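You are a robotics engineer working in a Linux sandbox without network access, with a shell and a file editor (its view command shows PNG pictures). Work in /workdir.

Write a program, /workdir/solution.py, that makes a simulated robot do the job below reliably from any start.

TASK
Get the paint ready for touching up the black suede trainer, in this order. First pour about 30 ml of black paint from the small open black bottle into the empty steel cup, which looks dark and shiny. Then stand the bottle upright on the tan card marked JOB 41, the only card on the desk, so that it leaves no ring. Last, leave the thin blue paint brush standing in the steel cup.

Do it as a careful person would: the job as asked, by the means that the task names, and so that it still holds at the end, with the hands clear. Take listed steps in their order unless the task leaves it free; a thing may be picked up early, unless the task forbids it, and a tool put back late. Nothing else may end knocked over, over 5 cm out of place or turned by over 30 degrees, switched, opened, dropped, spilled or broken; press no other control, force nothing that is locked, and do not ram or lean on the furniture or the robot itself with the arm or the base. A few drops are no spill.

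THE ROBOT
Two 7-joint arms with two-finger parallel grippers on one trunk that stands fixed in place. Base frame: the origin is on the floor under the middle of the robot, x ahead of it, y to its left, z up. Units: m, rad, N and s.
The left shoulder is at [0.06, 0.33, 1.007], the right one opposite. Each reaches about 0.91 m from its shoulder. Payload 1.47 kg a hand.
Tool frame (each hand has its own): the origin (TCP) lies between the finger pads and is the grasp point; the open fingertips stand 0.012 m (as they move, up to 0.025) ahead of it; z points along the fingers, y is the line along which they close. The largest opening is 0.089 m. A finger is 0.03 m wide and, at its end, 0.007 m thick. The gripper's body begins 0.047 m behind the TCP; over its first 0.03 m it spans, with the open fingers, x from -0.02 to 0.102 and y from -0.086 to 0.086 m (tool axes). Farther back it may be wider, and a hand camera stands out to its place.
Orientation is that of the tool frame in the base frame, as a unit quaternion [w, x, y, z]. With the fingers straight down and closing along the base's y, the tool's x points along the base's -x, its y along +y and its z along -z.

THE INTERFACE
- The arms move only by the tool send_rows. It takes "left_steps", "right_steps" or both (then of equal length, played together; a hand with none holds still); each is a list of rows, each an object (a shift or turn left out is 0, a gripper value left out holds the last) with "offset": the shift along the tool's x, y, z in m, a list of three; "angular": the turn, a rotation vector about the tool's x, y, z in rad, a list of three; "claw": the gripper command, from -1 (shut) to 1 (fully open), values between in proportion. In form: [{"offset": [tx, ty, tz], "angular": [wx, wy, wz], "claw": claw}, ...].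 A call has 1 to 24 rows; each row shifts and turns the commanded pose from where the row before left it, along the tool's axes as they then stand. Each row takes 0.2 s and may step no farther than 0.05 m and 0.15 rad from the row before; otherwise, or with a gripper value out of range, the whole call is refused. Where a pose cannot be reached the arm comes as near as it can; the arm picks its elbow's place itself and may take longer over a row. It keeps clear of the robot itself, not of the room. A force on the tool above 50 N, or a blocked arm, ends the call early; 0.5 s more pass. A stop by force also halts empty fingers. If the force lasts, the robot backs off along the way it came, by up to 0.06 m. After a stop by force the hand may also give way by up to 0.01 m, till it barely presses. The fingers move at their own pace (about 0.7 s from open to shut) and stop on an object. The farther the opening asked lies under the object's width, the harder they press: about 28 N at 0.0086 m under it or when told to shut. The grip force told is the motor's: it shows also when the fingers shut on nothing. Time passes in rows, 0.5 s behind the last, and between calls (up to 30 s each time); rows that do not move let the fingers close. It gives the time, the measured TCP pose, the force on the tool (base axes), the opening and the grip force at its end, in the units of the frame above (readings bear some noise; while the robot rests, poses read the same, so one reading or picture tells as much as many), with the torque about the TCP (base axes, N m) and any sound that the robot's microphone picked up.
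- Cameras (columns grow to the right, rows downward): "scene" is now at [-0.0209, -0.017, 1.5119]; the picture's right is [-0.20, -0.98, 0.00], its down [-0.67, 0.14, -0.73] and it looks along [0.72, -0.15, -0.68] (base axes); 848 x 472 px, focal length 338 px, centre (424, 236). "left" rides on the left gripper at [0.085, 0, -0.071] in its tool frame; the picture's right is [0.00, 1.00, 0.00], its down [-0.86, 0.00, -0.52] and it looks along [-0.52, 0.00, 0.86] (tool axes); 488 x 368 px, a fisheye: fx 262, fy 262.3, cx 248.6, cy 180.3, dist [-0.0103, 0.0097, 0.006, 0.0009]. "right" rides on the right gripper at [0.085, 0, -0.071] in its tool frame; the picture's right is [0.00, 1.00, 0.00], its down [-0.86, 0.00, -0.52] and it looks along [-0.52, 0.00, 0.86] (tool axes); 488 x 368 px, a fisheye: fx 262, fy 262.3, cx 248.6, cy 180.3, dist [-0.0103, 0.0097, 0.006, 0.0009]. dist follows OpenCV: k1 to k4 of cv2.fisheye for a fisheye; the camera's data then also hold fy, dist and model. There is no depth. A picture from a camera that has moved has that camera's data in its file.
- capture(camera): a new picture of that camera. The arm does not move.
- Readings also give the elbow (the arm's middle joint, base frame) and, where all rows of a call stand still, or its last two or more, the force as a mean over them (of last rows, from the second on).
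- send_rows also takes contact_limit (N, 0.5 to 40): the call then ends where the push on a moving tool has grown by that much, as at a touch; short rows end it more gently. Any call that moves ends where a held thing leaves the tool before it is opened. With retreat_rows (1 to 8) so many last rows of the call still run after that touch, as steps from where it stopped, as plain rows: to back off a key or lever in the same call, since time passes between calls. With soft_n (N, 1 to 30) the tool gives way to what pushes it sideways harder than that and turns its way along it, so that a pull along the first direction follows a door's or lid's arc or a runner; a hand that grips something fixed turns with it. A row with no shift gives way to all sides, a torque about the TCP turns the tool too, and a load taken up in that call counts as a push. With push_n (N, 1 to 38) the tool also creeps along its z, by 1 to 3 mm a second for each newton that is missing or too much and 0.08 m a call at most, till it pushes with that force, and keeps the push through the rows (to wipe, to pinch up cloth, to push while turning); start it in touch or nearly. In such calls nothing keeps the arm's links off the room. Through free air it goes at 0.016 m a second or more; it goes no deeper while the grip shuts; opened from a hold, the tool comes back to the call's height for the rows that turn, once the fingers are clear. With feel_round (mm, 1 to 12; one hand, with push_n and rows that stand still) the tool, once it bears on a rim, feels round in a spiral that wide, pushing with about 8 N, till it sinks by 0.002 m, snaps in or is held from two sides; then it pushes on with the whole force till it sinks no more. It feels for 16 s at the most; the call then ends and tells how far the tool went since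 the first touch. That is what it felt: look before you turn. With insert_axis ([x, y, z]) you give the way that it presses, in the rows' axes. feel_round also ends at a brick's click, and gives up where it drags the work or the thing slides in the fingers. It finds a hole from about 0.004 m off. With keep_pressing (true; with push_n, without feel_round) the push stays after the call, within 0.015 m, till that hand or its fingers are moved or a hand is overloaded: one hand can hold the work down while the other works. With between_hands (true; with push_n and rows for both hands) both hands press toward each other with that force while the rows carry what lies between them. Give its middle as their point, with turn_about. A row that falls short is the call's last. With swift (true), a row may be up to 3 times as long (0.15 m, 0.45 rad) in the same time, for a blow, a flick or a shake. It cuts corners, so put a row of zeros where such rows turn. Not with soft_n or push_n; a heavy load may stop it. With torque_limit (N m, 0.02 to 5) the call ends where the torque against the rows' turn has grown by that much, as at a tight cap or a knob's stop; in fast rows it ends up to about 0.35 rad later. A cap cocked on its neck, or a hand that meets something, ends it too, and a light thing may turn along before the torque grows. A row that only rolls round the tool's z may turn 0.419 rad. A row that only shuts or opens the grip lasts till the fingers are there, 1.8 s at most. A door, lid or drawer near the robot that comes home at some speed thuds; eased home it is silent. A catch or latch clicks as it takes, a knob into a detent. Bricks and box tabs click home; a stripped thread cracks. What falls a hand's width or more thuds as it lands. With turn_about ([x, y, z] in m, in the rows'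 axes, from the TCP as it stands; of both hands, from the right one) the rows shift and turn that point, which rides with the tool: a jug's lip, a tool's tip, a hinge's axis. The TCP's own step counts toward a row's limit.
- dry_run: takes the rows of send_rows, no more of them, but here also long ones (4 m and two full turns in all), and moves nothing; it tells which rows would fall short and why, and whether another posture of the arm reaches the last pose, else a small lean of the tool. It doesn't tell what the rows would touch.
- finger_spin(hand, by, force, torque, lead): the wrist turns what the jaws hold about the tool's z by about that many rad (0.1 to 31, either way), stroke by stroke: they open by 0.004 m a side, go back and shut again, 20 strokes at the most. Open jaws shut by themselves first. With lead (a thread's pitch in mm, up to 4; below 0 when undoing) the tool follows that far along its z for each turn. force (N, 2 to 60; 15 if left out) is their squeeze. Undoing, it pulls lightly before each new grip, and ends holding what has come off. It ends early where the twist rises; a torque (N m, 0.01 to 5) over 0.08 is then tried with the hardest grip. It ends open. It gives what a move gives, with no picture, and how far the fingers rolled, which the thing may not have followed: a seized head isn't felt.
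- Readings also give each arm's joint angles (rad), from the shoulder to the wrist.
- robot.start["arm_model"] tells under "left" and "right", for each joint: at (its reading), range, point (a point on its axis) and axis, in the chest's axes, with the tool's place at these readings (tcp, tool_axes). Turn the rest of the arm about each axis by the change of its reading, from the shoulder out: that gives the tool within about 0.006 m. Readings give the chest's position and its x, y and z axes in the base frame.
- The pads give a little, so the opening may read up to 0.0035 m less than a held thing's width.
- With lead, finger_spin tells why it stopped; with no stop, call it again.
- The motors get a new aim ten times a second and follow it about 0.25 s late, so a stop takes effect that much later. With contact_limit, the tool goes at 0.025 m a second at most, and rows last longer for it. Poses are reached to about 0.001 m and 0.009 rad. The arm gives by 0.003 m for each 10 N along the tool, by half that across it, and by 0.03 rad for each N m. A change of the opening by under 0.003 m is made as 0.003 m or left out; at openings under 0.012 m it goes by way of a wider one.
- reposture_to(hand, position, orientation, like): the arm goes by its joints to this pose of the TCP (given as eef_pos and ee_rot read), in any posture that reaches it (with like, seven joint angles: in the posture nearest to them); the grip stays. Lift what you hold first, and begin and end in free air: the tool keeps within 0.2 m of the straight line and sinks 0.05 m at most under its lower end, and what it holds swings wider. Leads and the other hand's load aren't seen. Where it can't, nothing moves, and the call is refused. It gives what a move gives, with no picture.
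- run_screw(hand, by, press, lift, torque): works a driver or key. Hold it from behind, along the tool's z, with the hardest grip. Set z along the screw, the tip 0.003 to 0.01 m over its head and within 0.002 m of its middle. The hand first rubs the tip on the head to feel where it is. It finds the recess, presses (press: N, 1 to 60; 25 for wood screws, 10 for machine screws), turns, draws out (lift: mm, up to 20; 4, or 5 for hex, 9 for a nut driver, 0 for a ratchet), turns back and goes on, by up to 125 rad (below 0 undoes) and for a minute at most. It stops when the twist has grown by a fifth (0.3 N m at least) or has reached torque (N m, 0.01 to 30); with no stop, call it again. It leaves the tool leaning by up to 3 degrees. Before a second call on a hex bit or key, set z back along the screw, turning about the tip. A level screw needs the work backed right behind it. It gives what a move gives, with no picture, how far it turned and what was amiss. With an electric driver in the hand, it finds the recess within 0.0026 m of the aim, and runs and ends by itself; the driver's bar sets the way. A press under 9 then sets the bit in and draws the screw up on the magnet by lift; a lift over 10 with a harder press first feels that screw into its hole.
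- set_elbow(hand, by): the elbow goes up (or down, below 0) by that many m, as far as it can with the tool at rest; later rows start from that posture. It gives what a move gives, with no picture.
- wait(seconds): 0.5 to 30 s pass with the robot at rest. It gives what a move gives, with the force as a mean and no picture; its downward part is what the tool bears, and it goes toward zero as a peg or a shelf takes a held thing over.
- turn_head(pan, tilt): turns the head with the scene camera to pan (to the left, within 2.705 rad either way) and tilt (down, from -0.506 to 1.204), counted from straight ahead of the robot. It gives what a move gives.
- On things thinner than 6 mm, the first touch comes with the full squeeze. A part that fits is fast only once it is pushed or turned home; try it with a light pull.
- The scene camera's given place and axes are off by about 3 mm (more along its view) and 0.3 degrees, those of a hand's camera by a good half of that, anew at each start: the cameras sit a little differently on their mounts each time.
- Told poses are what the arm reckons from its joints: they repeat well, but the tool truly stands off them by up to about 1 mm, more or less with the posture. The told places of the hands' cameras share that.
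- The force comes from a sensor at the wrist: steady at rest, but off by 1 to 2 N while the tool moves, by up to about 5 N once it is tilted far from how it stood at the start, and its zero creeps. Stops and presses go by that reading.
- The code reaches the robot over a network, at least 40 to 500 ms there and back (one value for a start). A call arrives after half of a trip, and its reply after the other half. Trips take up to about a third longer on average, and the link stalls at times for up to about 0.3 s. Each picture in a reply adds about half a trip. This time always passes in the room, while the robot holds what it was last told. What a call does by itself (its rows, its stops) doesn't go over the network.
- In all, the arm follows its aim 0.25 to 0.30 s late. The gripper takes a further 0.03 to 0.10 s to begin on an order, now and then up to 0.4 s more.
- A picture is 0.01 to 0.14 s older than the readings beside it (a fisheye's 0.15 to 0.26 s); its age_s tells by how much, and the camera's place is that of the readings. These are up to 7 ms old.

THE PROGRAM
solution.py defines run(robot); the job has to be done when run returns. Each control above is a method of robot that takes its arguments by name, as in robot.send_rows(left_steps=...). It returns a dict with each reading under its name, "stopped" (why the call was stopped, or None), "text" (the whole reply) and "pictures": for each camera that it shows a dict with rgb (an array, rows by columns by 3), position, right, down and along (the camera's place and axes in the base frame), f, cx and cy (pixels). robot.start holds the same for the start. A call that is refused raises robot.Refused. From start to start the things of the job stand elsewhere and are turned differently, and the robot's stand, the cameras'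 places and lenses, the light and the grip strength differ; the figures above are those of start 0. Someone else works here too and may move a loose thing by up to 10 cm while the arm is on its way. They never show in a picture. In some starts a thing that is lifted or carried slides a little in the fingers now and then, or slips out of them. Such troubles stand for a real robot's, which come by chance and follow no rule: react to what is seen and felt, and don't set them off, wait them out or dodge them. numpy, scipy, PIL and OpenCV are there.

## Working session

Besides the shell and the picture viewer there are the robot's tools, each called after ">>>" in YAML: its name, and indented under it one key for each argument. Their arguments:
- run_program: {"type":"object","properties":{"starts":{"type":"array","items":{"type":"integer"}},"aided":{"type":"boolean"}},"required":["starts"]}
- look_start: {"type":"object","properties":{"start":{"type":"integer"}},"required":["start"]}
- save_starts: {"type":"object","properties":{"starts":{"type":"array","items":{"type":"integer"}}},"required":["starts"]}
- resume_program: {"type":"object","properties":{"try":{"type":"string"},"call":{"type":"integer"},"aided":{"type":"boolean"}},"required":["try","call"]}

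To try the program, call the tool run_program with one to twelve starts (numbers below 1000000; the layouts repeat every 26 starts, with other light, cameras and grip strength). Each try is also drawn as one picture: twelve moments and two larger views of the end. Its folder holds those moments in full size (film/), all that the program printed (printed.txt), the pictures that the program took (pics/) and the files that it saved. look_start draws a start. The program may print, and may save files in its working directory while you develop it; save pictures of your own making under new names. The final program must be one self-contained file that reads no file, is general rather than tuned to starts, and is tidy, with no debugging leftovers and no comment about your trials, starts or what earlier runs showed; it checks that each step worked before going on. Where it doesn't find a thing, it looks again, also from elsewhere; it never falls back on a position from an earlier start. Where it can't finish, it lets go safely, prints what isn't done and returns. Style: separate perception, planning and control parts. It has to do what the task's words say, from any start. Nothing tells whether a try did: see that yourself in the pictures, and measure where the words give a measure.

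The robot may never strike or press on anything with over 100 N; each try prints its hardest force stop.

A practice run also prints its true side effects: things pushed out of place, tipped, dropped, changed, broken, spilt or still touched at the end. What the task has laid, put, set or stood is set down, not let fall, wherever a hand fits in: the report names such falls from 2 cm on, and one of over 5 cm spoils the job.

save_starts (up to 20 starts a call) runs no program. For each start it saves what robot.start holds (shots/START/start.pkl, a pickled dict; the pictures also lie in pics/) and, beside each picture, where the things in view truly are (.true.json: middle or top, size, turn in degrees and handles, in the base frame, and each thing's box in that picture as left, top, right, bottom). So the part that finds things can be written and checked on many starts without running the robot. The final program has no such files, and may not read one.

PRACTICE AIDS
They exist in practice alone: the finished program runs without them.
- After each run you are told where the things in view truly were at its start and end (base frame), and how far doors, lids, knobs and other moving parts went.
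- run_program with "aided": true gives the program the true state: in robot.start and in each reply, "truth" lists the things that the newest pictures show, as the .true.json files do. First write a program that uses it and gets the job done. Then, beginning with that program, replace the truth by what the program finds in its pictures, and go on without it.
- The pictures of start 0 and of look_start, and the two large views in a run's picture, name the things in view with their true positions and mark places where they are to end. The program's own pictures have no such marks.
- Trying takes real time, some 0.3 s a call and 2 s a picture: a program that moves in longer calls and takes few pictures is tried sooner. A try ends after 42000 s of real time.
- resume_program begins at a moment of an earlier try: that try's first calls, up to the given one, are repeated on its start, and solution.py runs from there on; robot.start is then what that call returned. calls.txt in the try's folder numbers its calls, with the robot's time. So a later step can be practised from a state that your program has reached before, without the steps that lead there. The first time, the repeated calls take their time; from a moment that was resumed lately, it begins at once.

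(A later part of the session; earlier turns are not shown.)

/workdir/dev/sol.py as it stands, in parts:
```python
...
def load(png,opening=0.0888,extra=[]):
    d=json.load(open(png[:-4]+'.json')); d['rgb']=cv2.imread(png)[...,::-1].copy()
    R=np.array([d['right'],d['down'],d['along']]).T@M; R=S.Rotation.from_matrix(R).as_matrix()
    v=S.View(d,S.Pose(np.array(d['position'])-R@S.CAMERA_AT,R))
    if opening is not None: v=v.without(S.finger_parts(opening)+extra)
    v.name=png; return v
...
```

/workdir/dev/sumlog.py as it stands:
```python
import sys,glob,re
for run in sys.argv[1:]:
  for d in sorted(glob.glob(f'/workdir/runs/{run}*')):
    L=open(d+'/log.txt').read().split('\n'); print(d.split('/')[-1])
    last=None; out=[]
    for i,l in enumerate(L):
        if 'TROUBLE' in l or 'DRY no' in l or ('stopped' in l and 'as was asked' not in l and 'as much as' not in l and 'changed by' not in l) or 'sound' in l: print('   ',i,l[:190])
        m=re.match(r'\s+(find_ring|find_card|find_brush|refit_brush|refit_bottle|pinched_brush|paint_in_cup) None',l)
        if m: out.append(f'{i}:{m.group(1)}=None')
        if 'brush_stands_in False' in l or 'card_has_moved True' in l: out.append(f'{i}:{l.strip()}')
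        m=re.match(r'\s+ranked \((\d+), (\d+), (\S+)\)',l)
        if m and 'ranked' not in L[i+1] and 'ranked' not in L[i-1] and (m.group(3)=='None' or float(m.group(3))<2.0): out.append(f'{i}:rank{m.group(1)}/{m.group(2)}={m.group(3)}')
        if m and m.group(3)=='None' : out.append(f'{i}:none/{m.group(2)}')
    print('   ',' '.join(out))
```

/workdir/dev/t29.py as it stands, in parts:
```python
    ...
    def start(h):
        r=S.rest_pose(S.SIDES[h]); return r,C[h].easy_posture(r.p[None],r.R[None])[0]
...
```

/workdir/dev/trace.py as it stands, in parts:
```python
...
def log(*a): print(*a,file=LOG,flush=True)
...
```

```bash
cd /workdir && python3 dev/sumlog.py 020 | cut -c1-330 | awk '{c[$0]++; if (c[$0]<2) print}' | head -150
```

```text
020_start57
    235 373.7 l send_rows p[0.5792 0.0412 0.7385] w0.0000 F[-0.57, 0.62, 1.44] q[-2.14 -0.93  2.5   1.52  0.55  1.01 -0.65] stopped in row 1 (left hand): the force on the tool passed its limit at 50
    57:none/21 58:none/33 59:none/21 61:none/21 63:none/21 64:none/33 65:none/21 67:none/21 69:none/21 70:none/33 78:rank3/42=0.91
020_start59
    69:none/21
020_start61
    109 157.9 r send_rows p[ 0.4862 -0.1957  0.812 ] w0.0000 F[4.1, 3.7, 0.5] q[-1.27 -0.67  1.73  2.56 -1.2   0.09  2.31] stopped in row 8 (right hand): the held thing left the tool; the commanded 
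    129 TROUBLE the right hand lost what it held ['pick_bottle', 'grip_bottle', 'travel', 'wait', '_check_load']
    292 TROUBLE the right hand fell short of its aim ['pour', 'set_bottle_aside', 'stand_on_card', 'lower_bottle', 'travel']
    294 TROUBLE the right hand fell short of its aim ['run', 'attempt', 'goes_through', 'withdraw', 'travel']
    296 TROUBLE the right hand fell short of its aim ['run', 'attempt', 'goes_through', 'withdraw', 'travel']
    298 TROUBLE the right hand fell short of its aim ['run', '<genexpr>', 'goes_through', 'withdraw', 'travel']
    300 TROUBLE the right hand fell short of its aim ['run', '<genexpr>', 'goes_through', 'withdraw', 'travel']
    237:rank29/169=1.96 255:rank23/169=1.49
020_start62
    124:rank25/169=1.67 219:none/105
020_start64
    77 TROUBLE the left hand fell short of its aim ['goes_through', 'pour', 'hold_bottle', 'park_bottle', 'travel']
    98   DRY no left hand would fall short: row 1, 2 (row 1: joint 1 at its end (1 is at the shoulder); short by 0.144 m and 0.052 rad; another posture of the arm reaches the last pose)
    99   DRY no left hand would fall short: row 1, 2 (row 1: joint 1 at its end (1 is at the shoulder); short by 0.144 m and 0.07 rad; another posture of the arm reaches the last pose)
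    100   DRY no left hand would fall short: row 1, 2 (row 1: joint 1 at its end (1 is at the shoulder); short by 0.144 m and 0.175 rad; another posture of the arm reaches the last pose)
    101   DRY no left hand would fall short: row 1, 2 (row 1: joint 1 at its end (1 is at the shoulder); short by 0.144 m and 0.192 rad; another posture of the arm reaches the last pose)
    102   DRY no left hand would fall short: row 1, 2 (row 1: joint 1 at its end (1 is at the shoulder); short by 0.144 m and 0.314 rad; another posture of the arm reaches the last pose)
    103   DRY no left hand would fall short: row 1, 2 (row 1: joint 1 at its end (1 is at the shoulder); short by 0.144 m and 0.436 rad; another posture of the arm reaches the last pose)
    104   DRY no left hand would fall short: row 1, 2 (row 1: joint 1 at its end (1 is at the shoulder); short by 0.144 m and 0.559 rad; another posture of the arm reaches the last pose)
    105   DRY no left hand would fall short: row 1, 2 (row 1: joint 1 at its end (1 is at the shoulder); short by 0.144 m and 0.681 rad; another posture of the arm reaches the last pose)
    106 TROUBLE the left hand has no clear way ['pour', 'hold_bottle', 'park_bottle', 'plan_to_stand', 'plan']
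    109   DRY no left hand would fall short: row 1, 2 (row 1: joint 1 at its end (1 is at the shoulder); short by 0.17 m and 0.07 rad; another posture of the arm reaches the last pose)
    110   DRY no left hand would fall short: row 1, 2 (row 1: joint 1 at its end (1 is at the shoulder); short by 0.17 m and 0.209 rad; another posture of the arm reaches the last pose)
    111   DRY no left hand would fall short: row 1, 2 (row 1: joint 1 at its end (1 is at the shoulder); short by 0.169 m and 0.052 rad; another posture of the arm reaches the last pose)
    112   DRY no left hand would fall short: row 1, 2 (row 1: joint 1 at its end (1 is at the shoulder); short by 0.17 m and 0.332 rad; another posture of the arm reaches the last pose)
    113   DRY no left hand would fall short: row 1, 2 (row 1: joint 1 at its end (1 is at the shoulder); short by 0.17 m and 0.454 rad; another posture of the arm reaches the last pose)
    114   DRY no left hand would fall short: row 1, 2 (row 1: joint 1 at its end (1 is at the shoulder); short by 0.17 m and 0.157 rad; another posture of the arm reaches the last pose)
    115   DRY no left hand would fall short: row 1, 2 (row 1: joint 1 at its end (1 is at the shoulder); short by 0.169 m and 0.559 rad; another posture of the arm reaches the last pose)
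    116   DRY no left hand would fall short: row 1, 2 (row 1: joint 1 at its end (1 is at the shoulder); short by 0.169 m and 0.681 rad; another posture of the arm reaches the last pose)
    117 TROUBLE the left hand has no clear way ['pour', 'hold_bottle', 'park_bottle', 'plan_to_stand', 'plan']
    120   DRY no left hand would fall short: row 1, 2 (row 1: joint 1 at its end (1 is at the shoulder); short by 0.196 m and 0.105 rad; another posture of the arm reaches the last pose)
    121   DRY no left hand would fall short: row 1, 2 (row 1: joint 1 at its end (1 is at the shoulder); short by 0.196 m and 0.227 rad; another posture of the arm reaches the last pose)
    122   DRY no left hand would fall short: row 1, 2 (row 1: joint 1 at its end (1 is at the shoulder); short by 0.196 m and 0.017 rad; another posture of the arm reaches the last pose)
    123   DRY no left hand would fall short: row 1, 2 (row 1: joint 1 at its end (1 is at the shoulder); short by 0.196 m and 0.349 rad; another posture of the arm reaches the last pose)
    124   DRY no left hand would fall short: row 1, 2 (row 1: joint 1 at its end (1 is at the shoulder); short by 0.196 m and 0.471 rad; another posture of the arm reaches the last pose)
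    125   DRY no left hand would fall short: row 1, 2 (row 1: joint 1 at its end (1 is at the shoulder); short by 0.196 m and 0.14 rad; another posture of the arm reaches the last pose)
    126   DRY no left hand would fall short: row 1, 2 (row 1: joint 1 at its end (1 is at the shoulder); short by 0.196 m and 0.593 rad; another posture of the arm reaches the last pose)
    127   DRY no left hand would fall short: row 1, 2 (row 1: joint 1 at its end (1 is at the shoulder); short by 0.196 m and 0.262 rad; another posture of the arm reaches the last pose)
    128 TROUBLE the left hand has no clear way ['pour', 'hold_bottle', 'park_bottle', 'plan_to_stand', 'plan']
    131   DRY no left hand would fall short: row 1, 2 (row 1: joint 1 at its end (1 is at the shoulder); short by 0.174 m and 0.052 rad; another posture of the arm reaches the last pose)
    132   DRY no left hand would fall short: row 1, 2 (row 1: joint 1 at its end (1 is at the shoulder); short by 0.174 m and 0.07 rad; another posture of the arm reaches the last pose)
    133   DRY no left hand would fall short: row 1, 2 (row 1: joint 1 at its end (1 is at the shoulder); short by 0.174 m and 0.192 rad; another posture of the arm reaches the last pose)
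    134   DRY no left hand would fall short: row 1, 2 (row 1: joint 1 at its end (1 is at the shoulder); short by 0.174 m and 0.314 rad; another posture of the arm reaches the last pose)
    135   DRY no left hand would fall short: row 1, 2 (row 1: joint 1 at its end (1 is at the shoulder); short by 0.174 m and 0.436 rad; another posture of the arm reaches the last pose)
    136   DRY no left hand would fall short: row 1, 2 (row 1: joint 1 at its end (1 is at the shoulder); short by 0.174 m and 0.559 rad; another posture of the arm reaches the last pose)
    137   DRY no left hand would fall short: row 1, 2 (row 1: joint 1 at its end (1 is at the shoulder); short by 0.174 m and 0.681 rad; another posture of the arm reaches the last pose)
    138   DRY no left hand would fall short: row 1, 2 (row 1: joint 1 at its end (1 is at the shoulder); short by 0.174 m and 0.82 rad; another posture of the arm reaches the last pose)
    139 TROUBLE the left hand has no clear way ['pour', 'hold_bottle', 'park_bottle', 'plan_to_stand', 'plan']
    142   DRY no left hand would fall short: row 1, 2 (row 1: joint 1 at its end (1 is at the shoulder); short by 0.201 m and 0.07 rad; another posture of the arm reaches the last pose)
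    143   DRY no left hand would fall short: row 1, 2 (row 1: joint 1 at its end (1 is at the shoulder); short by 0.201 m and 0.192 rad; another posture of the arm reaches the last pose)
    144   DRY no left hand would fall short: row 1, 2 (row 1: joint 1 at its end (1 is at the shoulder); short by 0.201 m and 0.052 rad; another posture of the arm reaches the last pose)
    145   DRY no left hand would fall short: row 1, 2 (row 1: joint 1 at its end (1 is at the shoulder); short by 0.201 m and 0.332 rad; another posture of the arm reaches the last pose)
    146   DRY no left hand would fall short: row 1, 2 (row 1: joint 1 at its end (1 is at the shoulder); short by 0.201 m and 0.436 rad; another posture of the arm reaches the last pose)
    147   DRY no left hand would fall short: row 1, 2 (row 1: joint 1 at its end (1 is at the shoulder); short by 0.201 m and 0.157 rad; another posture of the arm reaches the last pose)
    148   DRY no left hand would fall short: row 1, 2 (row 1: joint 1 at its end (1 is at the shoulder); short by 0.201 m and 0.559 rad; another posture of the arm reaches the last pose)
    149   DRY no left hand would fall short: row 1, 2 (row 1: joint 1 at its end (1 is at the shoulder); short by 0.201 m and 0.681 rad; another posture of the arm reaches the last pose)
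    150 TROUBLE the left hand has no clear way ['pour', 'hold_bottle', 'park_bottle', 'plan_to_stand', 'plan']
    153   DRY no left hand would fall short: row 1, 2 (row 1: joint 1 at its end (1 is at the shoulder); short by 0.224 m and 0.14 rad; another posture of the arm reaches the last pose)
    154   DRY no left hand would fall short: row 1, 2 (row 1: joint 1 at its end (1 is at the shoulder); short by 0.224 m and 0.0 rad; another posture of the arm reaches the last pose)
    155   DRY no left hand would fall short: row 1, 2 (row 1: joint 1 at its end (1 is at the shoulder); short by 0.224 m and 0.244 rad; another posture of the arm reaches the last pose)
    156   DRY no left hand would fall short: row 1, 2 (row 1: joint 1 at its end (1 is at the shoulder); short by 0.224 m and 0.367 rad; another posture of the arm reaches the last pose)
    157   DRY no left hand would fall short: row 1, 2 (row 1: joint 1 at its end (1 is at the shoulder); short by 0.224 m and 0.506 rad; another posture of the arm reaches the last pose)
    158   DRY no left hand would fall short: row 1, 2 (row 1: joint 1 at its end (1 is at the shoulder); short by 0.224 m and 0.105 rad; another posture of the arm reaches the last pose)
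    159   DRY no left hand would fall short: row 1, 2 (row 1: joint 1 at its end (1 is at the shoulder); short by 0.224 m and 0.611 rad; another posture of the arm reaches the last pose)
    160   DRY no left hand would fall short: row 1, 2 (row 1: joint 1 at its end (1 is at the shoulder); short by 0.224 m and 0.244 rad; another posture of the arm reaches the last pose)
    161 TROUBLE the left hand has no clear way ['pour', 'hold_bottle', 'park_bottle', 'plan_to_stand', 'plan']
    164   DRY no left hand would fall short: row 1, 2 (row 1: joint 1 at its end (1 is at the shoulder); short by 0.148 m and 0.332 rad; another posture of the arm reaches the last pose)
    165   DRY no left hand would fall short: row 1, 2 (row 1: joint 1 at its end (1 is at the shoulder); short by 0.148 m and 0.471 rad; another posture of the arm reaches the last pose)
    166   DRY no left hand would fall short: row 1, 2 (row 1: joint 1 at its end (1 is at the shoulder); short by 0.148 m and 0.227 rad; another posture of the arm reaches the last pose)
    167   DRY no left hand would fall short: row 1, 2 (row 1: joint 1 at its end (1 is at the shoulder); short by 0.148 m and 0.576 rad; another posture of the arm reaches the last pose)
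    168   DRY no left hand would fall short: row 1, 2 (row 1: joint 1 at its end (1 is at the shoulder); short by 0.148 m and 0.716 rad; another posture of the arm reaches the last pose)
    169   DRY no left hand would fall short: row 1, 2 (row 1: joint 1 at its end (1 is at the shoulder); short by 0.148 m and 0.838 rad; another posture of the arm reaches the last pose)
    170   DRY no left hand would fall short: row 1, 2 (row 1: joint 1 at its end (1 is at the shoulder); short by 0.148 m and 0.96 rad; another posture of the arm reaches the last pose)
    171   DRY no left hand would fall short: row 1, 2 (row 1: joint 1 at its end (1 is at the shoulder); short by 0.148 m and 0.105 rad; another posture of the arm reaches the last pose)
    172 TROUBLE the left hand has no clear way ['pour', 'hold_bottle', 'park_bottle', 'plan_to_stand', 'plan']
    175   DRY no left hand would fall short: row 1, 2 (row 1: joint 1 at its end (1 is at the shoulder); short by 0.121 m and 0.105 rad; another posture of the arm reaches the last pose)
    176   DRY no left hand would fall short: row 1, 2 (row 1: joint 1 at its end (1 is at the shoulder); short by 0.121 m and 0.332 rad; another posture of the arm reaches the last pose)
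    177   DRY no left hand would fall short: row 1, 2 (row 1: joint 1 at its end (1 is at the shoulder); short by 0.121 m and 0.035 rad; another posture of the arm reaches the last pose)
    178   DRY no left hand would fall short: row 1, 2 (row 1: joint 1 at its end (1 is at the shoulder); short by 0.121 m and 0.227 rad; another posture of the arm reaches the last pose)
    179   DRY no left hand would fall short: row 1, 2 (row 1: joint 1 at its end (1 is at the shoulder); short by 0.121 m and 0.576 rad; another posture of the arm reaches the last pose)
    180   DRY no left hand would fall short: row 1, 2 (row 1: joint 1 at its end (1 is at the shoulder); short by 0.121 m and 0.471 rad; another posture of the arm reaches the last pose)
    181   DRY no left hand would fall short: row 1, 2 (row 1: joint 1 at its end (1 is at the shoulder); short by 0.121 m and 0.716 rad; another posture of the arm reaches the last pose)
    182   DRY no left hand would fall short: row 1, 2 (row 1: joint 1 at its end (1 is at the shoulder); short by 0.121 m and 0.838 rad; another posture of the arm reaches the last pose)
    183 TROUBLE the left hand has no clear way ['pour', 'hold_bottle', 'park_bottle', 'plan_to_stand', 'plan']
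    184 TROUBLE there is no free spot for the bottle ['attempt', 'goes_through', 'pour', 'hold_bottle', 'park_bottle']
    205   DRY no left hand would fall short: row 1, 2 (row 1: joint 1 at its end (1 is at the shoulder); short by 0.144 m and 0.052 rad; another posture of the arm reaches the last pose)
    206   DRY no left hand would fall short: row 1, 2 (row 1: joint 1 at its end (1 is at the shoulder); short by 0.144 m and 0.07 rad; another posture of the arm reaches the last pose)
    207   DRY no left hand would fall short: row 1, 2 (row 1: joint 1 at its end (1 is at the shoulder); short by 0.144 m and 0.175 rad; another posture of the arm reaches the last pose)
    208   DRY no left hand would fall short: row 1, 2 (row 1: joint 1 at its end (1 is at the shoulder); short by 0.144 m and 0.192 rad; another posture of the arm reaches the last pose)
    209   DRY no left hand would fall short: row 1, 2 (row 1: joint 1 at its end (1 is at the shoulder); short by 0.144 m and 0.314 rad; another posture of the arm reaches the last pose)
    210   DRY no left hand would fall short: row 1, 2 (row 1: joint 1 at its end (1 is at the shoulder); short by 0.144 m and 0.436 rad; another posture of the arm reaches the last pose)
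    211   DRY no left hand would fall short: row 1, 2 (row 1: joint 1 at its end (1 is at the shoulder); short by 0.144 m and 0.559 rad; another posture of the arm reaches the last pose)
    212   DRY no left hand would fall short: row 1, 2 (row 1: joint 1 at its end (1 is at the shoulder); short by 0.144 m and 0.681 rad; another posture of the arm reaches the last pose)
    213 TROUBLE the left hand has no clear way ['clear_hands', 'set_bottle_aside', 'park_bottle', 'plan_to_stand', 'plan']
    216   DRY no left hand would fall short: row 1, 2 (row 1: joint 1 at its end (1 is at the shoulder); short by 0.17 m and 0.07 rad; another posture of the arm reaches the last pose)
    217   DRY no left hand would fall short: row 1, 2 (row 1: joint 1 at its end (1 is at the shoulder); short by 0.17 m and 0.209 rad; another posture of the arm reaches the last pose)
    218   DRY no left hand would fall short: row 1, 2 (row 1: joint 1 at its end (1 is at the shoulder); short by 0.17 m and 0.035 rad; another posture of the arm reaches the last pose)
    219   DRY no left hand would fall short: row 1, 2 (row 1: joint 1 at its end (1 is at the shoulder); short by 0.17 m and 0.332 rad; another posture of the arm reaches the last pose)
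    220   DRY no left hand would fall short: row 1, 2 (row 1: joint 1 at its end (1 is at the shoulder); short by 0.17 m and 0.454 rad; another posture of the arm reaches the last pose)
    221   DRY no left hand would fall short: row 1, 2 (row 1: joint 1 at its end (1 is at the shoulder); short by 0.17 m and 0.157 rad; another posture of the arm reaches the last pose)
    222   DRY no left hand would fall short: row 1, 2 (row 1: joint 1 at its end (1 is at the shoulder); short by 0.17 m and 0.559 rad; another posture of the arm reaches the last pose)
    223   DRY no left hand would fall short: row 1, 2 (row 1: joint 1 at its end (1 is at the shoulder); short by 0.17 m and 0.681 rad; another posture of the arm reaches the last pose)
    224 TROUBLE the left hand has no clear way ['clear_hands', 'set_bottle_aside', 'park_bottle', 'plan_to_stand', 'plan']
    227   DRY no left hand would fall short: row 1, 2 (row 1: joint 1 at its end (1 is at the shoulder); short by 0.196 m and 0.105 rad; another posture of the arm reaches the last pose)
    228   DRY no left hand would fall short: row 1, 2 (row 1: joint 1 at its end (1 is at the shoulder); short by 0.196 m and 0.227 rad; another posture of the arm reaches the last pose)
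    229   DRY no left hand would fall short: row 1, 2 (row 1: joint 1 at its end (1 is at the shoulder); short by 0.196 m and 0.017 rad; another posture of the arm reaches the last pose)
    230   DRY no left hand would fall short: row 1, 2 (row 1: joint 1 at its end (1 is at the shoulder); short by 0.196 m and 0.349 rad; another posture of the arm reaches the last pose)
    231   DRY no left hand would fall short: row 1, 2 (row 1: joint 1 at its end (1 is at the shoulder); short by 0.196 m and 0.471 rad; another posture of the arm reaches the last pose)
    232   DRY no left hand would fall short: row 1, 2 (row 1: joint 1 at its end (1 is at the shoulder); short by 0.196 m and 0.14 rad; another posture of the arm reaches the last pose)
    233   DRY no left hand would fall short: row 1, 2 (row 1: joint 1 at its end (1 is at the shoulder); short by 0.196 m and 0.593 rad; another posture of the arm reaches the last pose)
    234   DRY no left hand would fall short: row 1, 2 (row 1: joint 1 at its end (1 is at the shoulder); short by 0.196 m and 0.262 rad; another posture of the arm reaches the last pose)
    235 TROUBLE the left hand has no clear way ['clear_hands', 'set_bottle_aside', 'park_bottle', 'plan_to_stand', 'plan']
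    238   DRY no left hand would fall short: row 1, 2 (row 1: joint 1 at its end (1 is at the shoulder); short by 0.174 m and 0.052 rad; another posture of the arm reaches the last pose)
    239   DRY no left hand would fall short: row 1, 2 (row 1: joint 1 at its end (1 is at the shoulder); short by 0.174 m and 0.07 rad; another posture of the arm reaches the last pose)
    240   DRY no left hand would fall short: row 1, 2 (row 1: joint 1 at its end (1 is at the shoulder); short by 0.174 m and 0.192 rad; another posture of the arm reaches the last pose)
    241   DRY no left hand would fall short: row 1, 2 (row 1: joint 1 at its end (1 is at the shoulder); short by 0.174 m and 0.314 rad; another posture of the arm reaches the last pose)
    242   DRY no left hand would fall short: row 1, 2 (row 1: joint 1 at its end (1 is at the shoulder); short by 0.174 m and 0.436 rad; another posture of the arm reaches the last pose)
    243   DRY no left hand would fall short: row 1, 2 (row 1: joint 1 at its end (1 is at the shoulder); short by 0.174 m and 0.559 rad; another posture of the arm reaches the last pose)
    244   DRY no left hand would fall short: row 1, 2 (row 1: joint 1 at its end (1 is at the shoulder); short by 0.174 m and 0.681 rad; another posture of the arm reaches the last pose)
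    245   DRY no left hand would fall short: row 1, 2 (row 1: joint 1 at its end (1 is at the shoulder); short by 0.174 m and 0.82 rad; another posture of the arm reaches the last pose)
    246 TROUBLE the left hand has no clear way ['clear_hands', 'set_bottle_aside', 'park_bottle', 'plan_to_stand', 'plan']
    249   DRY no left hand would fall short: row 1, 2 (row 1: joint 1 at its end (1 is at the shoulder); short by 0.201 m and 0.07 rad; another posture of the arm reaches the last pose)
    250   DRY no left hand would fall short: row 1, 2 (row 1: joint 1 at its end (1 is at the shoulder); short by 0.201 m and 0.192 rad; another posture of the arm reaches the last pose)
    251   DRY no left hand would fall short: row 1, 2 (row 1: joint 1 at its end (1 is at the shoulder); short by 0.201 m and 0.052 rad; another posture of the arm reaches the last pose)
    252   DRY no left hand would fall short: row 1, 2 (row 1: joint 1 at its end (1 is at the shoulder); short by 0.201 m and 0.332 rad; another posture of the arm reaches the last pose)
    253   DRY no left hand would fall short: row 1, 2 (row 1: joint 1 at its end (1 is at the shoulder); short by 0.201 m and 0.454 rad; another posture of the arm reaches the last pose)
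    254   DRY no left hand would fall short: row 1, 2 (row 1: joint 1 at its end (1 is at the shoulder); short by 0.201 m and 0.157 rad; another posture of the arm reaches the last pose)
    255   DRY no left hand would fall short: row 1, 2 (row 1: joint 1 at its end (1 is at the shoulder); short by 0.201 m and 0.559 rad; another posture of the arm reaches the last pose)
    256   DRY no left hand would fall short: row 1, 2 (row 1: joint 1 at its end (1 is at the shoulder); short by 0.201 m and 0.681 rad; another posture of the arm reaches the last pose)
    257 TROUBLE the left hand has no clear way ['clear_hands', 'set_bottle_aside', 'park_bottle', 'plan_to_stand', 'plan']
    260   DRY no left hand would fall short: row 1, 2 (row 1: joint 1 at its end (1 is at the shoulder); short by 0.224 m and 0.14 rad; another posture of the arm reaches the last pose)
    261   DRY no left hand would fall short: row 1, 2 (row 1: joint 1 at its end (1 is at the shoulder); short by 0.224 m and 0.0 rad; another posture of the arm reaches the last pose)
    262   DRY no left hand would fall short: row 1, 2 (row 1: joint 1 at its end (1 is at the shoulder); short by 0.224 m and 0.244 rad; another posture of the arm reaches the last pose)
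    263   DRY no left hand would fall short: row 1, 2 (row 1: joint 1 at its end (1 is at the shoulder); short by 0.224 m and 0.367 rad; another posture of the arm reaches the last pose)
    264   DRY no left hand would fall short: row 1, 2 (row 1: joint 1 at its end (1 is at the shoulder); short by 0.224 m and 0.506 rad; another posture of the arm reaches the last pose)
    265   DRY no left hand would fall short: row 1, 2 (row 1: joint 1 at its end (1 is at the shoulder); short by 0.224 m and 0.105 rad; another posture of the arm reaches the last pose)
    266   DRY no left hand would fall short: row 1, 2 (row 1: joint 1 at its end (1 is at the shoulder); short by 0.224 m and 0.611 rad; another posture of the arm reaches the last pose)
    267   DRY no left hand would fall short: row 1, 2 (row 1: joint 1 at its end (1 is at the shoulder); short by 0.224 m and 0.244 rad; another posture of the arm reaches the last pose)
    268 TROUBLE the left hand has no clear way ['clear_hands', 'set_bottle_aside', 'park_bottle', 'plan_to_stand', 'plan']
    271   DRY no left hand would fall short: row 1, 2 (row 1: joint 1 at its end (1 is at the shoulder); short by 0.148 m and 0.332 rad; another posture of the arm reaches the last pose)
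    272   DRY no left hand would fall short: row 1, 2 (row 1: joint 1 at its end (1 is at the shoulder); short by 0.148 m and 0.471 rad; another posture of the arm reaches the last pose)
    273   DRY no left hand would fall short: row 1, 2 (row 1: joint 1 at its end (1 is at the shoulder); short by 0.148 m and 0.227 rad; another posture of the arm reaches the last pose)
    274   DRY no left hand would fall short: row 1, 2 (row 1: joint 1 at its end (1 is at the shoulder); short by 0.148 m and 0.576 rad; another posture of the arm reaches the last pose)
    275   DRY no left hand would fall short: row 1, 2 (row 1: joint 1 at its end (1 is at the shoulder); short by 0.148 m and 0.716 rad; another posture of the arm reaches the last pose)Traceback (most recent call last):
  File "/workdir/dev/sumlog.py", line 7, in <module>
    if 'TROUBLE' in l or 'DRY no' in l or ('stopped' in l and 'as was asked' not in l and 'as much as' not in l and 'changed by' not in l) or 'sound' in l: print('   ',i,l[:190])
                                                                                                                                                            ~~~~~^^^^^^^^^^^^^^^^^
BrokenPipeError: [Errno 32] Broken pipe
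```

```bash
cd /workdir && cat > dev/sumlog.py <<'E'
import sys,glob,re
for run in sys.argv[1:]:
  for d in sorted(glob.glob(f'/workdir/runs/{run}*')):
    L=open(d+'/log.txt').read().split('\n'); print(d.split('/')[-1])
    out=[]; n=0; dry=0
    for i,l in enumerate(L):
        if 'DRY no' in l: dry+=1
        if 'TROUBLE' in l or ('DRY no' in l and dry<2) or ('stopped' in l and 'as was asked' not in l and 'as much as' not in l and 'changed by' not in l and 'TEXT' not in l) or 'sound' in l:
            n+=1
            if n<6: print('   ',i,l[:170])
        m=re.match(r'\s+(find_ring|find_card|find_brush|refit_brush|refit_bottle|pinched_brush|paint_in_cup) None',l)
        if m: out.append(f'{i}:{m.group(1)}=None')
        if 'brush_stands_in False' in l or 'card_has_moved True' in l: out.append(f'{i}:{l.strip()}')
        m=re.match(r'\s+ranked \((\d+), (\d+), (\S+)\)',l)
        if m and 'ranked' not in L[i+1] and 'ranked' not in L[i-1] and (m.group(3)=='None' or float(m.group(3))<1.5): out.append(f'{i}:rank{m.group(1)}/{m.group(2)}={m.group(3)}')
    print('    dry',dry,' '.join(out)[:300])
E
python3 dev/sumlog.py 020_start66 020_start68 020_start7; grep -E "^[0-9.]+ l " runs/020_start64/log.txt | head -32 | cut -c1-150 | sed 's/send_rows//; s/F\[[^]]*\]//'; python3 - <<'E'
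import pickle
s=pickle.load(open('/workdir/shots/0/start.pkl','rb'))
import numpy as np
for h in ('left','right'):
    m=s['arm_model'][h]; print(h, m['range']); print(np.round(m['point'],3).tolist()); print(np.round(m['axis'],2).tolist())
E
```

```text
020_start66
    205   DRY no right hand would fall short: row 1, 2 (row 1: the arm is stretched; short by 0.066 m and 0.157 rad; another posture of the arm reaches the last pose)
    213 TROUBLE the right hand has no clear way ['attempt', 'goes_through', 'stand_on_card', 'plan_to_stand', 'plan']
    232 TROUBLE the right hand has no clear way ['attempt', 'goes_through', 'stand_on_card', 'plan_to_stand', 'plan']
    251 TROUBLE the right hand has no clear way ['clear_hands', 'set_bottle_aside', 'stand_on_card', 'plan_to_stand', 'plan']
    dry 24 
020_start68
    180   DRY no right hand would fall short: row 1, 2 (row 1: the arm is stretched; short by 0.064 m and 0.192 rad; another posture of the arm reaches the last pose)
    188 TROUBLE the right hand has no clear way ['attempt', 'goes_through', 'stand_on_card', 'plan_to_stand', 'plan']
    207 TROUBLE the right hand has no clear way ['attempt', 'goes_through', 'stand_on_card', 'plan_to_stand', 'plan']
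    226 TROUBLE the right hand has no clear way ['clear_hands', 'set_bottle_aside', 'stand_on_card', 'plan_to_stand', 'plan']
    dry 24 
020_start70
    109 189.9 r send_rows p[ 0.4898 -0.2327  0.8464] w0.0000 F[0.5, -0.9, 0.7] q[-1.23 -0.86  1.52  2.76 -0.76 -0.36  1.69] stopped in row 12 (right hand): the held thing left th
    129 TROUBLE the right hand lost what it held ['pick_bottle', 'grip_bottle', 'travel', 'wait', '_check_load']
    323 TROUBLE the right hand fell short of its aim ['attempt', 'goes_through', 'stand_on_card', 'rest', 'travel']
    326 TROUBLE the right hand fell short of its aim ['run', 'attempt', 'goes_through', 'withdraw', 'travel']
    329 TROUBLE the right hand fell short of its aim ['run', 'attempt', 'goes_through', 'withdraw', 'travel']
    dry 0 308:rank1/210=-1.11
020_start71
    dry 0 
020_start73
    204   DRY no right hand would fall short: row 1, 2 (row 1: the arm is stretched; short by 0.045 m and 0.227 rad; another posture of the arm reaches the last pose)
    212 TROUBLE the right hand has no clear way ['attempt', 'goes_through', 'stand_on_card', 'plan_to_stand', 'plan']
    231 TROUBLE the right hand has no clear way ['attempt', 'goes_through', 'stand_on_card', 'plan_to_stand', 'plan']
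    250 TROUBLE the right hand has no clear way ['clear_hands', 'set_bottle_aside', 'stand_on_card', 'plan_to_stand', 'plan']
    dry 24 
020_start76
    76 TROUBLE the left hand fell short of its aim ['goes_through', 'pour', 'hold_bottle', 'park_bottle', 'travel']
    97   DRY no left hand would fall short: row 1, 2 (row 1: joint 1 at its end (1 is at the shoulder); short by 0.278 m and 0.559 rad; another posture of the arm reaches the la
    105 TROUBLE the left hand has no clear way ['pour', 'hold_bottle', 'park_bottle', 'plan_to_stand', 'plan']
    116 TROUBLE the left hand has no clear way ['pour', 'hold_bottle', 'park_bottle', 'plan_to_stand', 'plan']
    127 TROUBLE the left hand has no clear way ['pour', 'hold_bottle', 'park_bottle', 'plan_to_stand', 'plan']
    dry 320 
020_start77
    283   DRY no right hand would fall short: row 1, 2 (row 1: the arm is stretched; short by 0.092 m and 0.105 rad; another posture of the arm reaches the last pose)
    291 TROUBLE the right hand has no clear way ['attempt', 'goes_through', 'stand_on_card', 'plan_to_stand', 'plan']
    293 TROUBLE the right hand fell short of its aim ['run', 'attempt', 'goes_through', 'withdraw', 'travel']
    295 TROUBLE the right hand fell short of its aim ['run', 'attempt', 'goes_through', 'withdraw', 'travel']
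    297 TROUBLE the right hand fell short of its aim ['run', 'attempt', 'goes_through', 'withdraw', 'travel']
    dry 8 
0.9 l  p[0.5037 0.0923 1.0255] w0.0889  q[ 0.1   0.09  0.41  1.77 -0.04  1.29 -2.62] 
5.2 l reposture_to p[0.3254 0.2801 1.0744] w0.0889  q[ 0.18 -1.25  0.08  2.77 -0.05  1.08  0.24] 
8.3 l  p[0.3779 0.3902 1.0745] w0.0889  q[ 0.08 -1.05 -0.25  2.7  -0.2   0.91 -0.04] 
11.2 l  p[0.4297 0.2792 1.0737] w0.0889  q[ 0.15 -0.82  0.02  2.64 -0.12  0.74  0.24] 
14.1 l  p[0.4808 0.3909 1.0729] w0.0889  q[ 0.13 -0.64 -0.27  2.53 -0.13  0.62 -0.06] 
17.1 l  p[0.5328 0.2798 1.0728] w0.0889  q[ 0.14 -0.43 -0.01  2.41 -0.16  0.55  0.24] 
20.0 l  p[0.5856 0.3911 1.0718] w0.0889  q[ 0.18 -0.26 -0.3   2.27  0.01  0.48 -0.14] 
23.1 l  p[0.6358 0.2789 1.0728] w0.0889  q[ 0.2  -0.09 -0.1   2.12 -0.16  0.46  0.22] 
26.1 l  p[0.6891 0.3912 1.0707] w0.0889  q[ 0.09  0.09 -0.21  1.93  0.2   0.46 -0.25] 
29.1 l  p[0.7405 0.2796 1.0708] w0.0889  q[ 0.26  0.24 -0.19  1.75 -0.03  0.45  0.12] 
33.2 l  p[0.3805 0.4509 1.1012] w0.0889  q[ 0.04 -0.94 -0.31  2.54 -0.29  1.    0.08] 
92.4 l  p[0.3805 0.4508 1.1013] w0.0698  q[ 0.04 -0.94 -0.31  2.54 -0.29  1.    0.08] 
97.3 l  p[0.5633 0.3968 0.978 ] w0.0698  q[ 1.28 -0.76 -1.47  2.23 -0.1   0.68 -1.14] 
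100.2 l  p[0.5632 0.3991 0.8279] w0.0698  q[ 1.54 -0.88 -1.9   2.32 -0.22  0.36 -1.27] 
102.9 l  p[0.5644 0.3954 0.819 ] w0.0698  q[ 1.57 -0.89 -1.92  2.32 -0.22  0.34 -1.27] 
107.1 l  p[0.5629 0.3957 0.7426] w0.0698  q[ 1.7  -1.02 -2.13  2.28 -0.3   0.2  -1.34] 
109.8 l  p[0.5629 0.3958 0.7427] w0.0468  q[ 1.7  -1.02 -2.13  2.28 -0.3   0.2  -1.34] 
113.9 l  p[0.5633 0.3951 0.757 ] w0.0468  q[ 1.69 -1.   -2.09  2.29 -0.29  0.23 -1.31] 
118.4 l  p[0.5634 0.3956 0.8991] w0.0468  q[ 1.4  -0.82 -1.68  2.31 -0.19  0.5  -1.18] 
124.8 l  p[0.5269 0.1007 0.8989] w0.0464  q[ 2.17 -0.3  -1.73  2.58  0.17 -0.21 -0.57] 
128.2 l  p[ 0.506  -0.0775  0.8982] w0.0464  q[ 3.06 -1.13 -1.64  1.92  1.2  -1.15 -1.71] 
131.6 l  p[ 0.5072 -0.0762  0.9796] w0.0464  q[ 3.06 -0.93 -1.61  1.77  1.48 -1.11 -1.87] 
186.4 l  p[ 0.507  -0.0762  0.9794] w0.0464  q[ 3.06 -0.93 -1.61  1.78  1.48 -1.11 -1.87] 
241.3 l  p[ 0.507  -0.0762  0.9794] w0.0464  q[ 3.06 -0.93 -1.61  1.78  1.48 -1.11 -1.87] 
296.8 l  p[ 0.507  -0.0763  0.9792] w0.0464  q[ 3.06 -0.92 -1.61  1.78  1.47 -1.1  -1.86] 
352.1 l  p[ 0.5072 -0.0763  0.9791] w0.0464  q[ 3.06 -0.93 -1.61  1.78  1.48 -1.1  -1.87] 
left [[-3.05433, 3.05433], [-2.02458, 2.05949], [-3.05433, 3.05433], [-0.05236, 3.15905], [-3.05433, 3.05433], [-1.65806, 3.10669], [-3.05433, 3.05433]]
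[[0.06, 0.33, 0.0], [0.06, 0.33, 0.0], [0.005, 0.426, 0.271], [0.044, 0.396, 0.29], [0.312, 0.179, 0.357], [0.312, 0.179, 0.357], [0.37, 0.13, 0.26]]
[[0.0, 0.0, -1.0], [0.87, 0.5, 0.0], [0.19, -0.33, -0.93], [0.64, 0.75, -0.14], [-0.76, 0.65, 0.03], [0.65, 0.76, -0.0], [-0.0, 0.0, 1.0]]
right [[-3.05433, 3.05433], [-2.02458, 2.05949], [-3.05433, 3.05433], [-0.05236, 3.15905], [-3.05433, 3.05433], [-1.65806, 3.10669], [-3.05433, 3.05433]]
[[0.06, -0.33, 0.0], [0.06, -0.33, 0.0], [0.038, -0.475, 0.254], [0.08, -0.45, 0.272], [0.362, -0.245, 0.316], [0.362, -0.245, 0.316], [0.419, -0.195, 0.219]]
[[0.0, 0.0, 1.0], [-0.99, 0.15, 0.0], [-0.08, -0.5, 0.87], [-0.59, 0.73, 0.36], [0.76, 0.65, -0.08], [-0.65, 0.76, 0.0], [-0.0, 0.0, -1.0]]
```

```bash
cd /workdir && f(){ grep -E "^[0-9.]+ $2 " runs/$1/log.txt | sed 's/send_rows//; s/F\[[^]]*\]//; s/  */ /g' | cut -c1-100; }; f 020_start73 r | sed -n '11,200p' | awk 'NR%2==0' | head -48; cat dev/sol.py
```

```text
144.3 r p[ 0.3791 -0.4502 1.0965] w0.0700 q[ 0.1 -0.97 -0.35 2.56 -0.35 1. 0.12] 
149.8 r p[ 0.4879 -0.2279 0.8311] w0.0700 q[-1.26 -0.91 1.61 2.78 -0.65 -0.41 1.65] 
156.0 r p[ 0.4841 -0.2286 0.7374] w0.0700 q[-1.45 -1.22 1.97 2.71 -0.39 -0.63 1.75] 
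161.5 r p[ 0.4845 -0.2297 0.7528] w0.0475 q[-1.43 -1.19 1.92 2.73 -0.43 -0.62 1.75] 
169.2 r p[ 0.5299 -0.3361 0.9021] w0.0475 q[-1.36 -0.6 1.33 2.7 -0.72 -0.23 1.36] 
174.2 r p[ 0.5733 -0.3632 0.7965] w0.0475 q[-2. -1.02 1.89 2.54 -0.54 -0.72 1.42] 
179.3 r p[ 0.574 -0.3628 0.8616] w0.0475 q[-1.88 -0.76 1.7 2.56 -0.73 -0.52 1.37] 
185.6 r p[ 0.6146 -0.4205 0.8504] w0.0475 q[-2.34 -1.07 1.75 1.71 -2.03 -0.8 1.95] 
191.6 r p[ 0.6119 -0.4238 0.8438] w0.0475 q[-2.37 -1.4 1.62 1.37 -2.26 -1.03 2.23] 
199.9 r wait p[ 0.613 -0.4236 0.8423] w0.0475 q[-2.44 -1.54 1.55 1.13 -2.35 -1.18 2.32] 
204.6 r wait p[ 0.612 -0.4243 0.8443] w0.0475 q[-2.36 -1.36 1.65 1.4 -2.25 -1. 2.21] 
210.3 r p[ 0.6195 -0.4137 0.8546] w0.0473 q[-2.53 -0.66 2.03 2.01 -1.67 -0.59 1.46] 
215.6 r p[ 0.5691 -0.3811 0.796 ] w0.0473 q[-2.35 -0.84 2.08 2.54 -0.58 -0.94 0.95] 
220.6 r p[ 0.5693 -0.3814 0.8613] w0.0469 q[-2.21 -0.56 1.88 2.56 -0.79 -0.71 0.96] 
226.5 r p[ 0.6149 -0.4212 0.8513] w0.0469 q[-2.5 -0.39 2.4 2.19 -1. 0.34 0.74] 
234.7 r p[ 0.6139 -0.4244 0.8392] w0.0469 q[-2.4 -0.74 2.49 1.88 -0.92 1. 0.41] 
241.9 r p[ 0.6136 -0.4246 0.8442] w0.0469 q[-2.41 -0.61 2.45 1.99 -0.92 0.81 0.5 ] 
247.5 r p[ 0.6147 -0.4217 0.8512] w0.0469 q[-2.51 -0.39 2.4 2.19 -1. 0.34 0.74] 
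252.8 r p[ 0.5689 -0.3827 0.8622] w0.0469 q[-2.19 -0.61 1.84 2.56 -0.82 -0.75 1.02] 
257.6 r wait p[ 0.5692 -0.3811 0.7954] w0.0469 q[-2.33 -0.87 2.05 2.53 -0.6 -0.93 0.99] 
263.5 r p[ 0.6155 -0.408 0.8545] w0.0469 q[-2.38 -0.4 2.23 2.26 -0.89 0.13 1.08] 
270.7 r p[ 0.6051 -0.4171 0.8406] w0.0469 q[-2.43 -0.8 2.5 1.72 -0.64 1.16 0.4 ] 
278.6 r wait p[ 0.6066 -0.416 0.8391] w0.0469 q[-2.44 -0.91 2.5 1.6 -0.63 1.29 0.3 ] 
283.2 r wait p[ 0.6051 -0.4167 0.8435] w0.0469 q[-2.42 -0.75 2.48 1.77 -0.63 1.09 0.44] 
289.7 r p[ 0.6143 -0.409 0.8533] w0.0469 q[-2.35 -0.41 2.2 2.26 -0.88 0.13 1.06] 
295.1 r p[ 0.57 -0.3814 0.796 ] w0.0469 q[-2.3 -0.91 2. 2.52 -0.64 -0.95 1.06] 
300.1 r p[ 0.5692 -0.3819 0.8618] w0.0469 q[-2.17 -0.68 1.79 2.53 -0.89 -0.78 1.12] 
310.0 r p[ 0.7181 -0.2136 0.9817] w0.0469 q[-2.37 -0.73 2.05 1.47 -1.88 -0.71 2.27] 
320.1 r p[ 0.7176 -0.2139 0.9827] w0.0469 q[-2.38 -0.73 2.05 1.47 -1.87 -0.72 2.25] 
331.9 r p[ 0.489 -0.3319 0.9017] w0.0469 q[-0.97 -0.52 1.04 2.74 -0.94 0.11 1.69] 
337.7 r p[ 0.4895 -0.3307 0.7782] w0.0469 q[-1.58 -1.1 1.74 2.7 -0.82 -0.47 2.04] 
343.0 r p[ 0.4898 -0.3315 0.738 ] w0.0469 q[-1.63 -1.24 1.88 2.67 -0.67 -0.54 2.07] stopped in row 1
345.5 r p[ 0.4898 -0.3315 0.738 ] w0.0695 q[-1.63 -1.24 1.88 2.67 -0.67 -0.54 2.07] 
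350.6 r p[ 0.4891 -0.3316 0.9406] w0.0695 q[-0.66 -0.5 0.75 2.73 -0.83 0.24 1.52] 
354.9 r reposture_to p[ 0.3804 -0.4502 1.1002] w0.0695 q[-0.34 -0.89 -0.06 2.56 0.06 0.96 -0.2 ] 
382.5 r reposture_to p[ 0.325 -0.2 1.0746] w0.0889 q[ 0.42 -1.08 0.18 2.69 -0.14 1.04 0.58] 
387.1 r p[ 0.4289 -0.1993 1.0745] w0.0889 q[ 0.32 -0.72 0.1 2.57 -0.25 0.75 0.56] 
391.6 r p[ 0.5334 -0.1994 1.0719] w0.0889 q[ 0.28 -0.36 0.03 2.35 -0.34 0.58 0.55] 
396.2 r p[ 0.6368 -0.1998 1.0716] w0.0889 q[ 0.31 -0.04 -0.06 2.05 -0.32 0.5 0.48] 
400.8 r p[ 0.7408 -0.2001 1.0724] w0.0889 q[ 0.33 0.29 -0.13 1.67 -0.21 0.51 0.36] 
428.0 r p[ 0.3787 -0.4482 1.0964] w0.0695 q[ 0.1 -0.97 -0.35 2.56 -0.35 1. 0.14] 
434.3 r p[ 0.4881 -0.3325 0.831 ] w0.0695 q[ 1.31 -1.02 -1.78 2.58 -0.46 0.35 -1.2 ] 
440.6 r p[ 0.4889 -0.3309 0.7362] w0.0695 q[ 1.55 -1.11 -2.12 2.52 -0.56 0.15 -1.3 ] 
446.2 r p[ 0.4882 -0.3313 0.7517] w0.0464 q[ 1.5 -1.1 -2.06 2.53 -0.54 0.2 -1.29] 
455.3 r p[ 0.7331 -0.253 0.902 ] w0.0464 q[ 2.44 -0.67 -2.3 1.99 -0.14 -0.04 -0.56] 
462.4 r p[ 0.8384 -0.1904 0.789 ] w0.0464 q[ 2.78 -1.24 -2.38 1.2 -0.26 0.35 -0.81] 
466.2 r p[ 0.8392 -0.1902 0.7605] w0.0464 q[ 2.79 -1.31 -2.38 1.17 -0.27 0.32 -0.83] 
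470.8 r wait p[ 0.8395 -0.19 0.7484] w0.0464 q[ 2.8 -1.34 -2.38 1.15 -0.28 0.31 -0.84] 
import glob,json,cv2,numpy as np,sys,types
S=types.ModuleType('S'); sys.modules['S']=S
for f in sorted(glob.glob('/workdir/src/*.py')): exec(compile(open(f).read(),f,'exec'),S.__dict__)
M=np.array([[0,1,0],[-0.8562,0,-0.5165],[-0.5165,0,0.8562]])
def load(png,opening=0.0888,extra=[]):
    d=json.load(open(png[:-4]+'.json')); d['rgb']=cv2.imread(png)[...,::-1].copy()
    R=np.array([d['right'],d['down'],d['along']]).T@M; R=S.Rotation.from_matrix(R).as_matrix()
    v=S.View(d,S.Pose(np.array(d['position'])-R@S.CAMERA_AT,R))
    if opening is not None: v=v.without(S.finger_parts(opening)+extra)
    v.name=png; return v
def files(run): return sorted(glob.glob(run+'/pics/*.png'),key=lambda f:(int(f.split('/')[-1].split('_')[0]),f))[3:]
def views(run,**k): return [load(f,**k) for f in files(run)]
np.set_printoptions(precision=4,suppress=True,linewidth=200)
import pickle
def run_views(run,who=None,tag=None,fingers=True):
    "views of a traced run with their notes"
    run=sorted(glob.glob(f'/workdir/runs/{run}*'))[0]; fs=files(run); out=[]
    for m,f in zip(pickle.load(open(run+'/meta.pkl','rb')),fs):
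        if (who and m['who'] not in who) or (tag and tag not in m['tag']): continue
        v=load(f,m['width'] if fingers else None); v.m=m; v.truth={t['name']:t for t in m['truth']}; v.held=m['held'] and S.Pose(*m['held']); out.append(v)
    return out
def run_desk(run):
    D=S.DeskMap.__new__(S.DeskMap); D.__dict__=pickle.load(open(sorted(glob.glob(f'/workdir/runs/{run}*'))[0]+'/desk.pkl','rb')); return D
```

```bash
cd /workdir && ls runs/020_start73; sed -n '60,66p' runs/020_start73/calls.txt | cut -c1-260; grep -h TEXT runs/020_start57/log.txt | cut -c1-900; sed -n '225,240p' runs/020_start57/log.txt | cut -c1-210
```

```text
calls.txt
desk.pkl
film
film.png
log.txt
meta.pkl
pics
printed.txt
solution.py
60 121.3 s send_rows
61 124.7 s send_rows
62 126.1 s wait
63 127.2 s send_rows
64 130.2 s send_rows
65 132.1 s send_rows
66 135.2 s send_rows
   TEXT time_s: 373.7
   find_brush Brush(butt=array([ 0.6204, -0.005 ,  0.7108]), way=array([-0.6562,  0.7546,  0.    ]))
   ranked (22, 105, 2.21)
358.2 l send_rows p[0.5796 0.0418 0.8708] w0.0695 F[-0.3, 0.5, -0.2] q[-2.1  -0.72  2.42  1.46  0.43  1.25 -0.6 ] 
359.6 l send_rows p[0.5794 0.0418 0.871 ] w0.0395 F[-0.25, 0.53, -0.06] q[-2.1  -0.72  2.42  1.46  0.43  1.24 -0.6 ] 
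364.5 l send_rows p[0.5794 0.042  0.7723] w0.0395 F[-0.2, 0.6, 0.3] q[-2.13 -0.87  2.48  1.51  0.51  1.07 -0.64] 
  VIEW 41 left pick_brush  black paint bottle[0.771, -0.183, 0.739]t0 steel cup[0.516, -0.273, 0.746]t0 paint brush[0.558, 0.067, 0.712]t22
   refit_brush Brush(butt=array([ 0.6189, -0.0062,  0.7108]), way=array([-0.6538,  0.7566,  0.    ]))
366.0 l send_rows p[0.5794 0.0419 0.7722] w0.0217 F[-0.27, 0.62, -0.02] q[-2.13 -0.87  2.48  1.51  0.51  1.07 -0.64] 
368.2 l send_rows p[0.5788 0.0408 0.7439] w0.0217 F[-0.5, 0.4, -0.4] q[-2.14 -0.92  2.5   1.52  0.54  1.02 -0.64] 
370.9 l send_rows p[0.5781 0.0415 0.735 ] w0.0217 F[-0.4, 0.4, 0.5] q[-2.14 -0.93  2.5   1.52  0.55  1.01 -0.65] stopped in row 10 (left hand): the force on the tool changed by as much as was asked; the command
372.4 l send_rows p[0.5783 0.0415 0.735 ] w0.0217 F[-0.2, 0.6, 0.0] q[-2.14 -0.93  2.5   1.52  0.55  1.01 -0.65] 
373.7 l send_rows p[0.5792 0.0412 0.7385] w0.0000 F[-0.57, 0.62, 1.44] q[-2.14 -0.93  2.5   1.52  0.55  1.01 -0.65] stopped in row 1 (left hand): the force on the tool passed its limit at 50 N (the readings are
   TEXT time_s: 373.7
left_eef_pos: [0.5792, 0.0412, 0.7385]
left_ee_rot: [-0.026, 0.909, -0.413, -0.054]
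left_wrist_force: [0.2, 0.6, 3.1]
```

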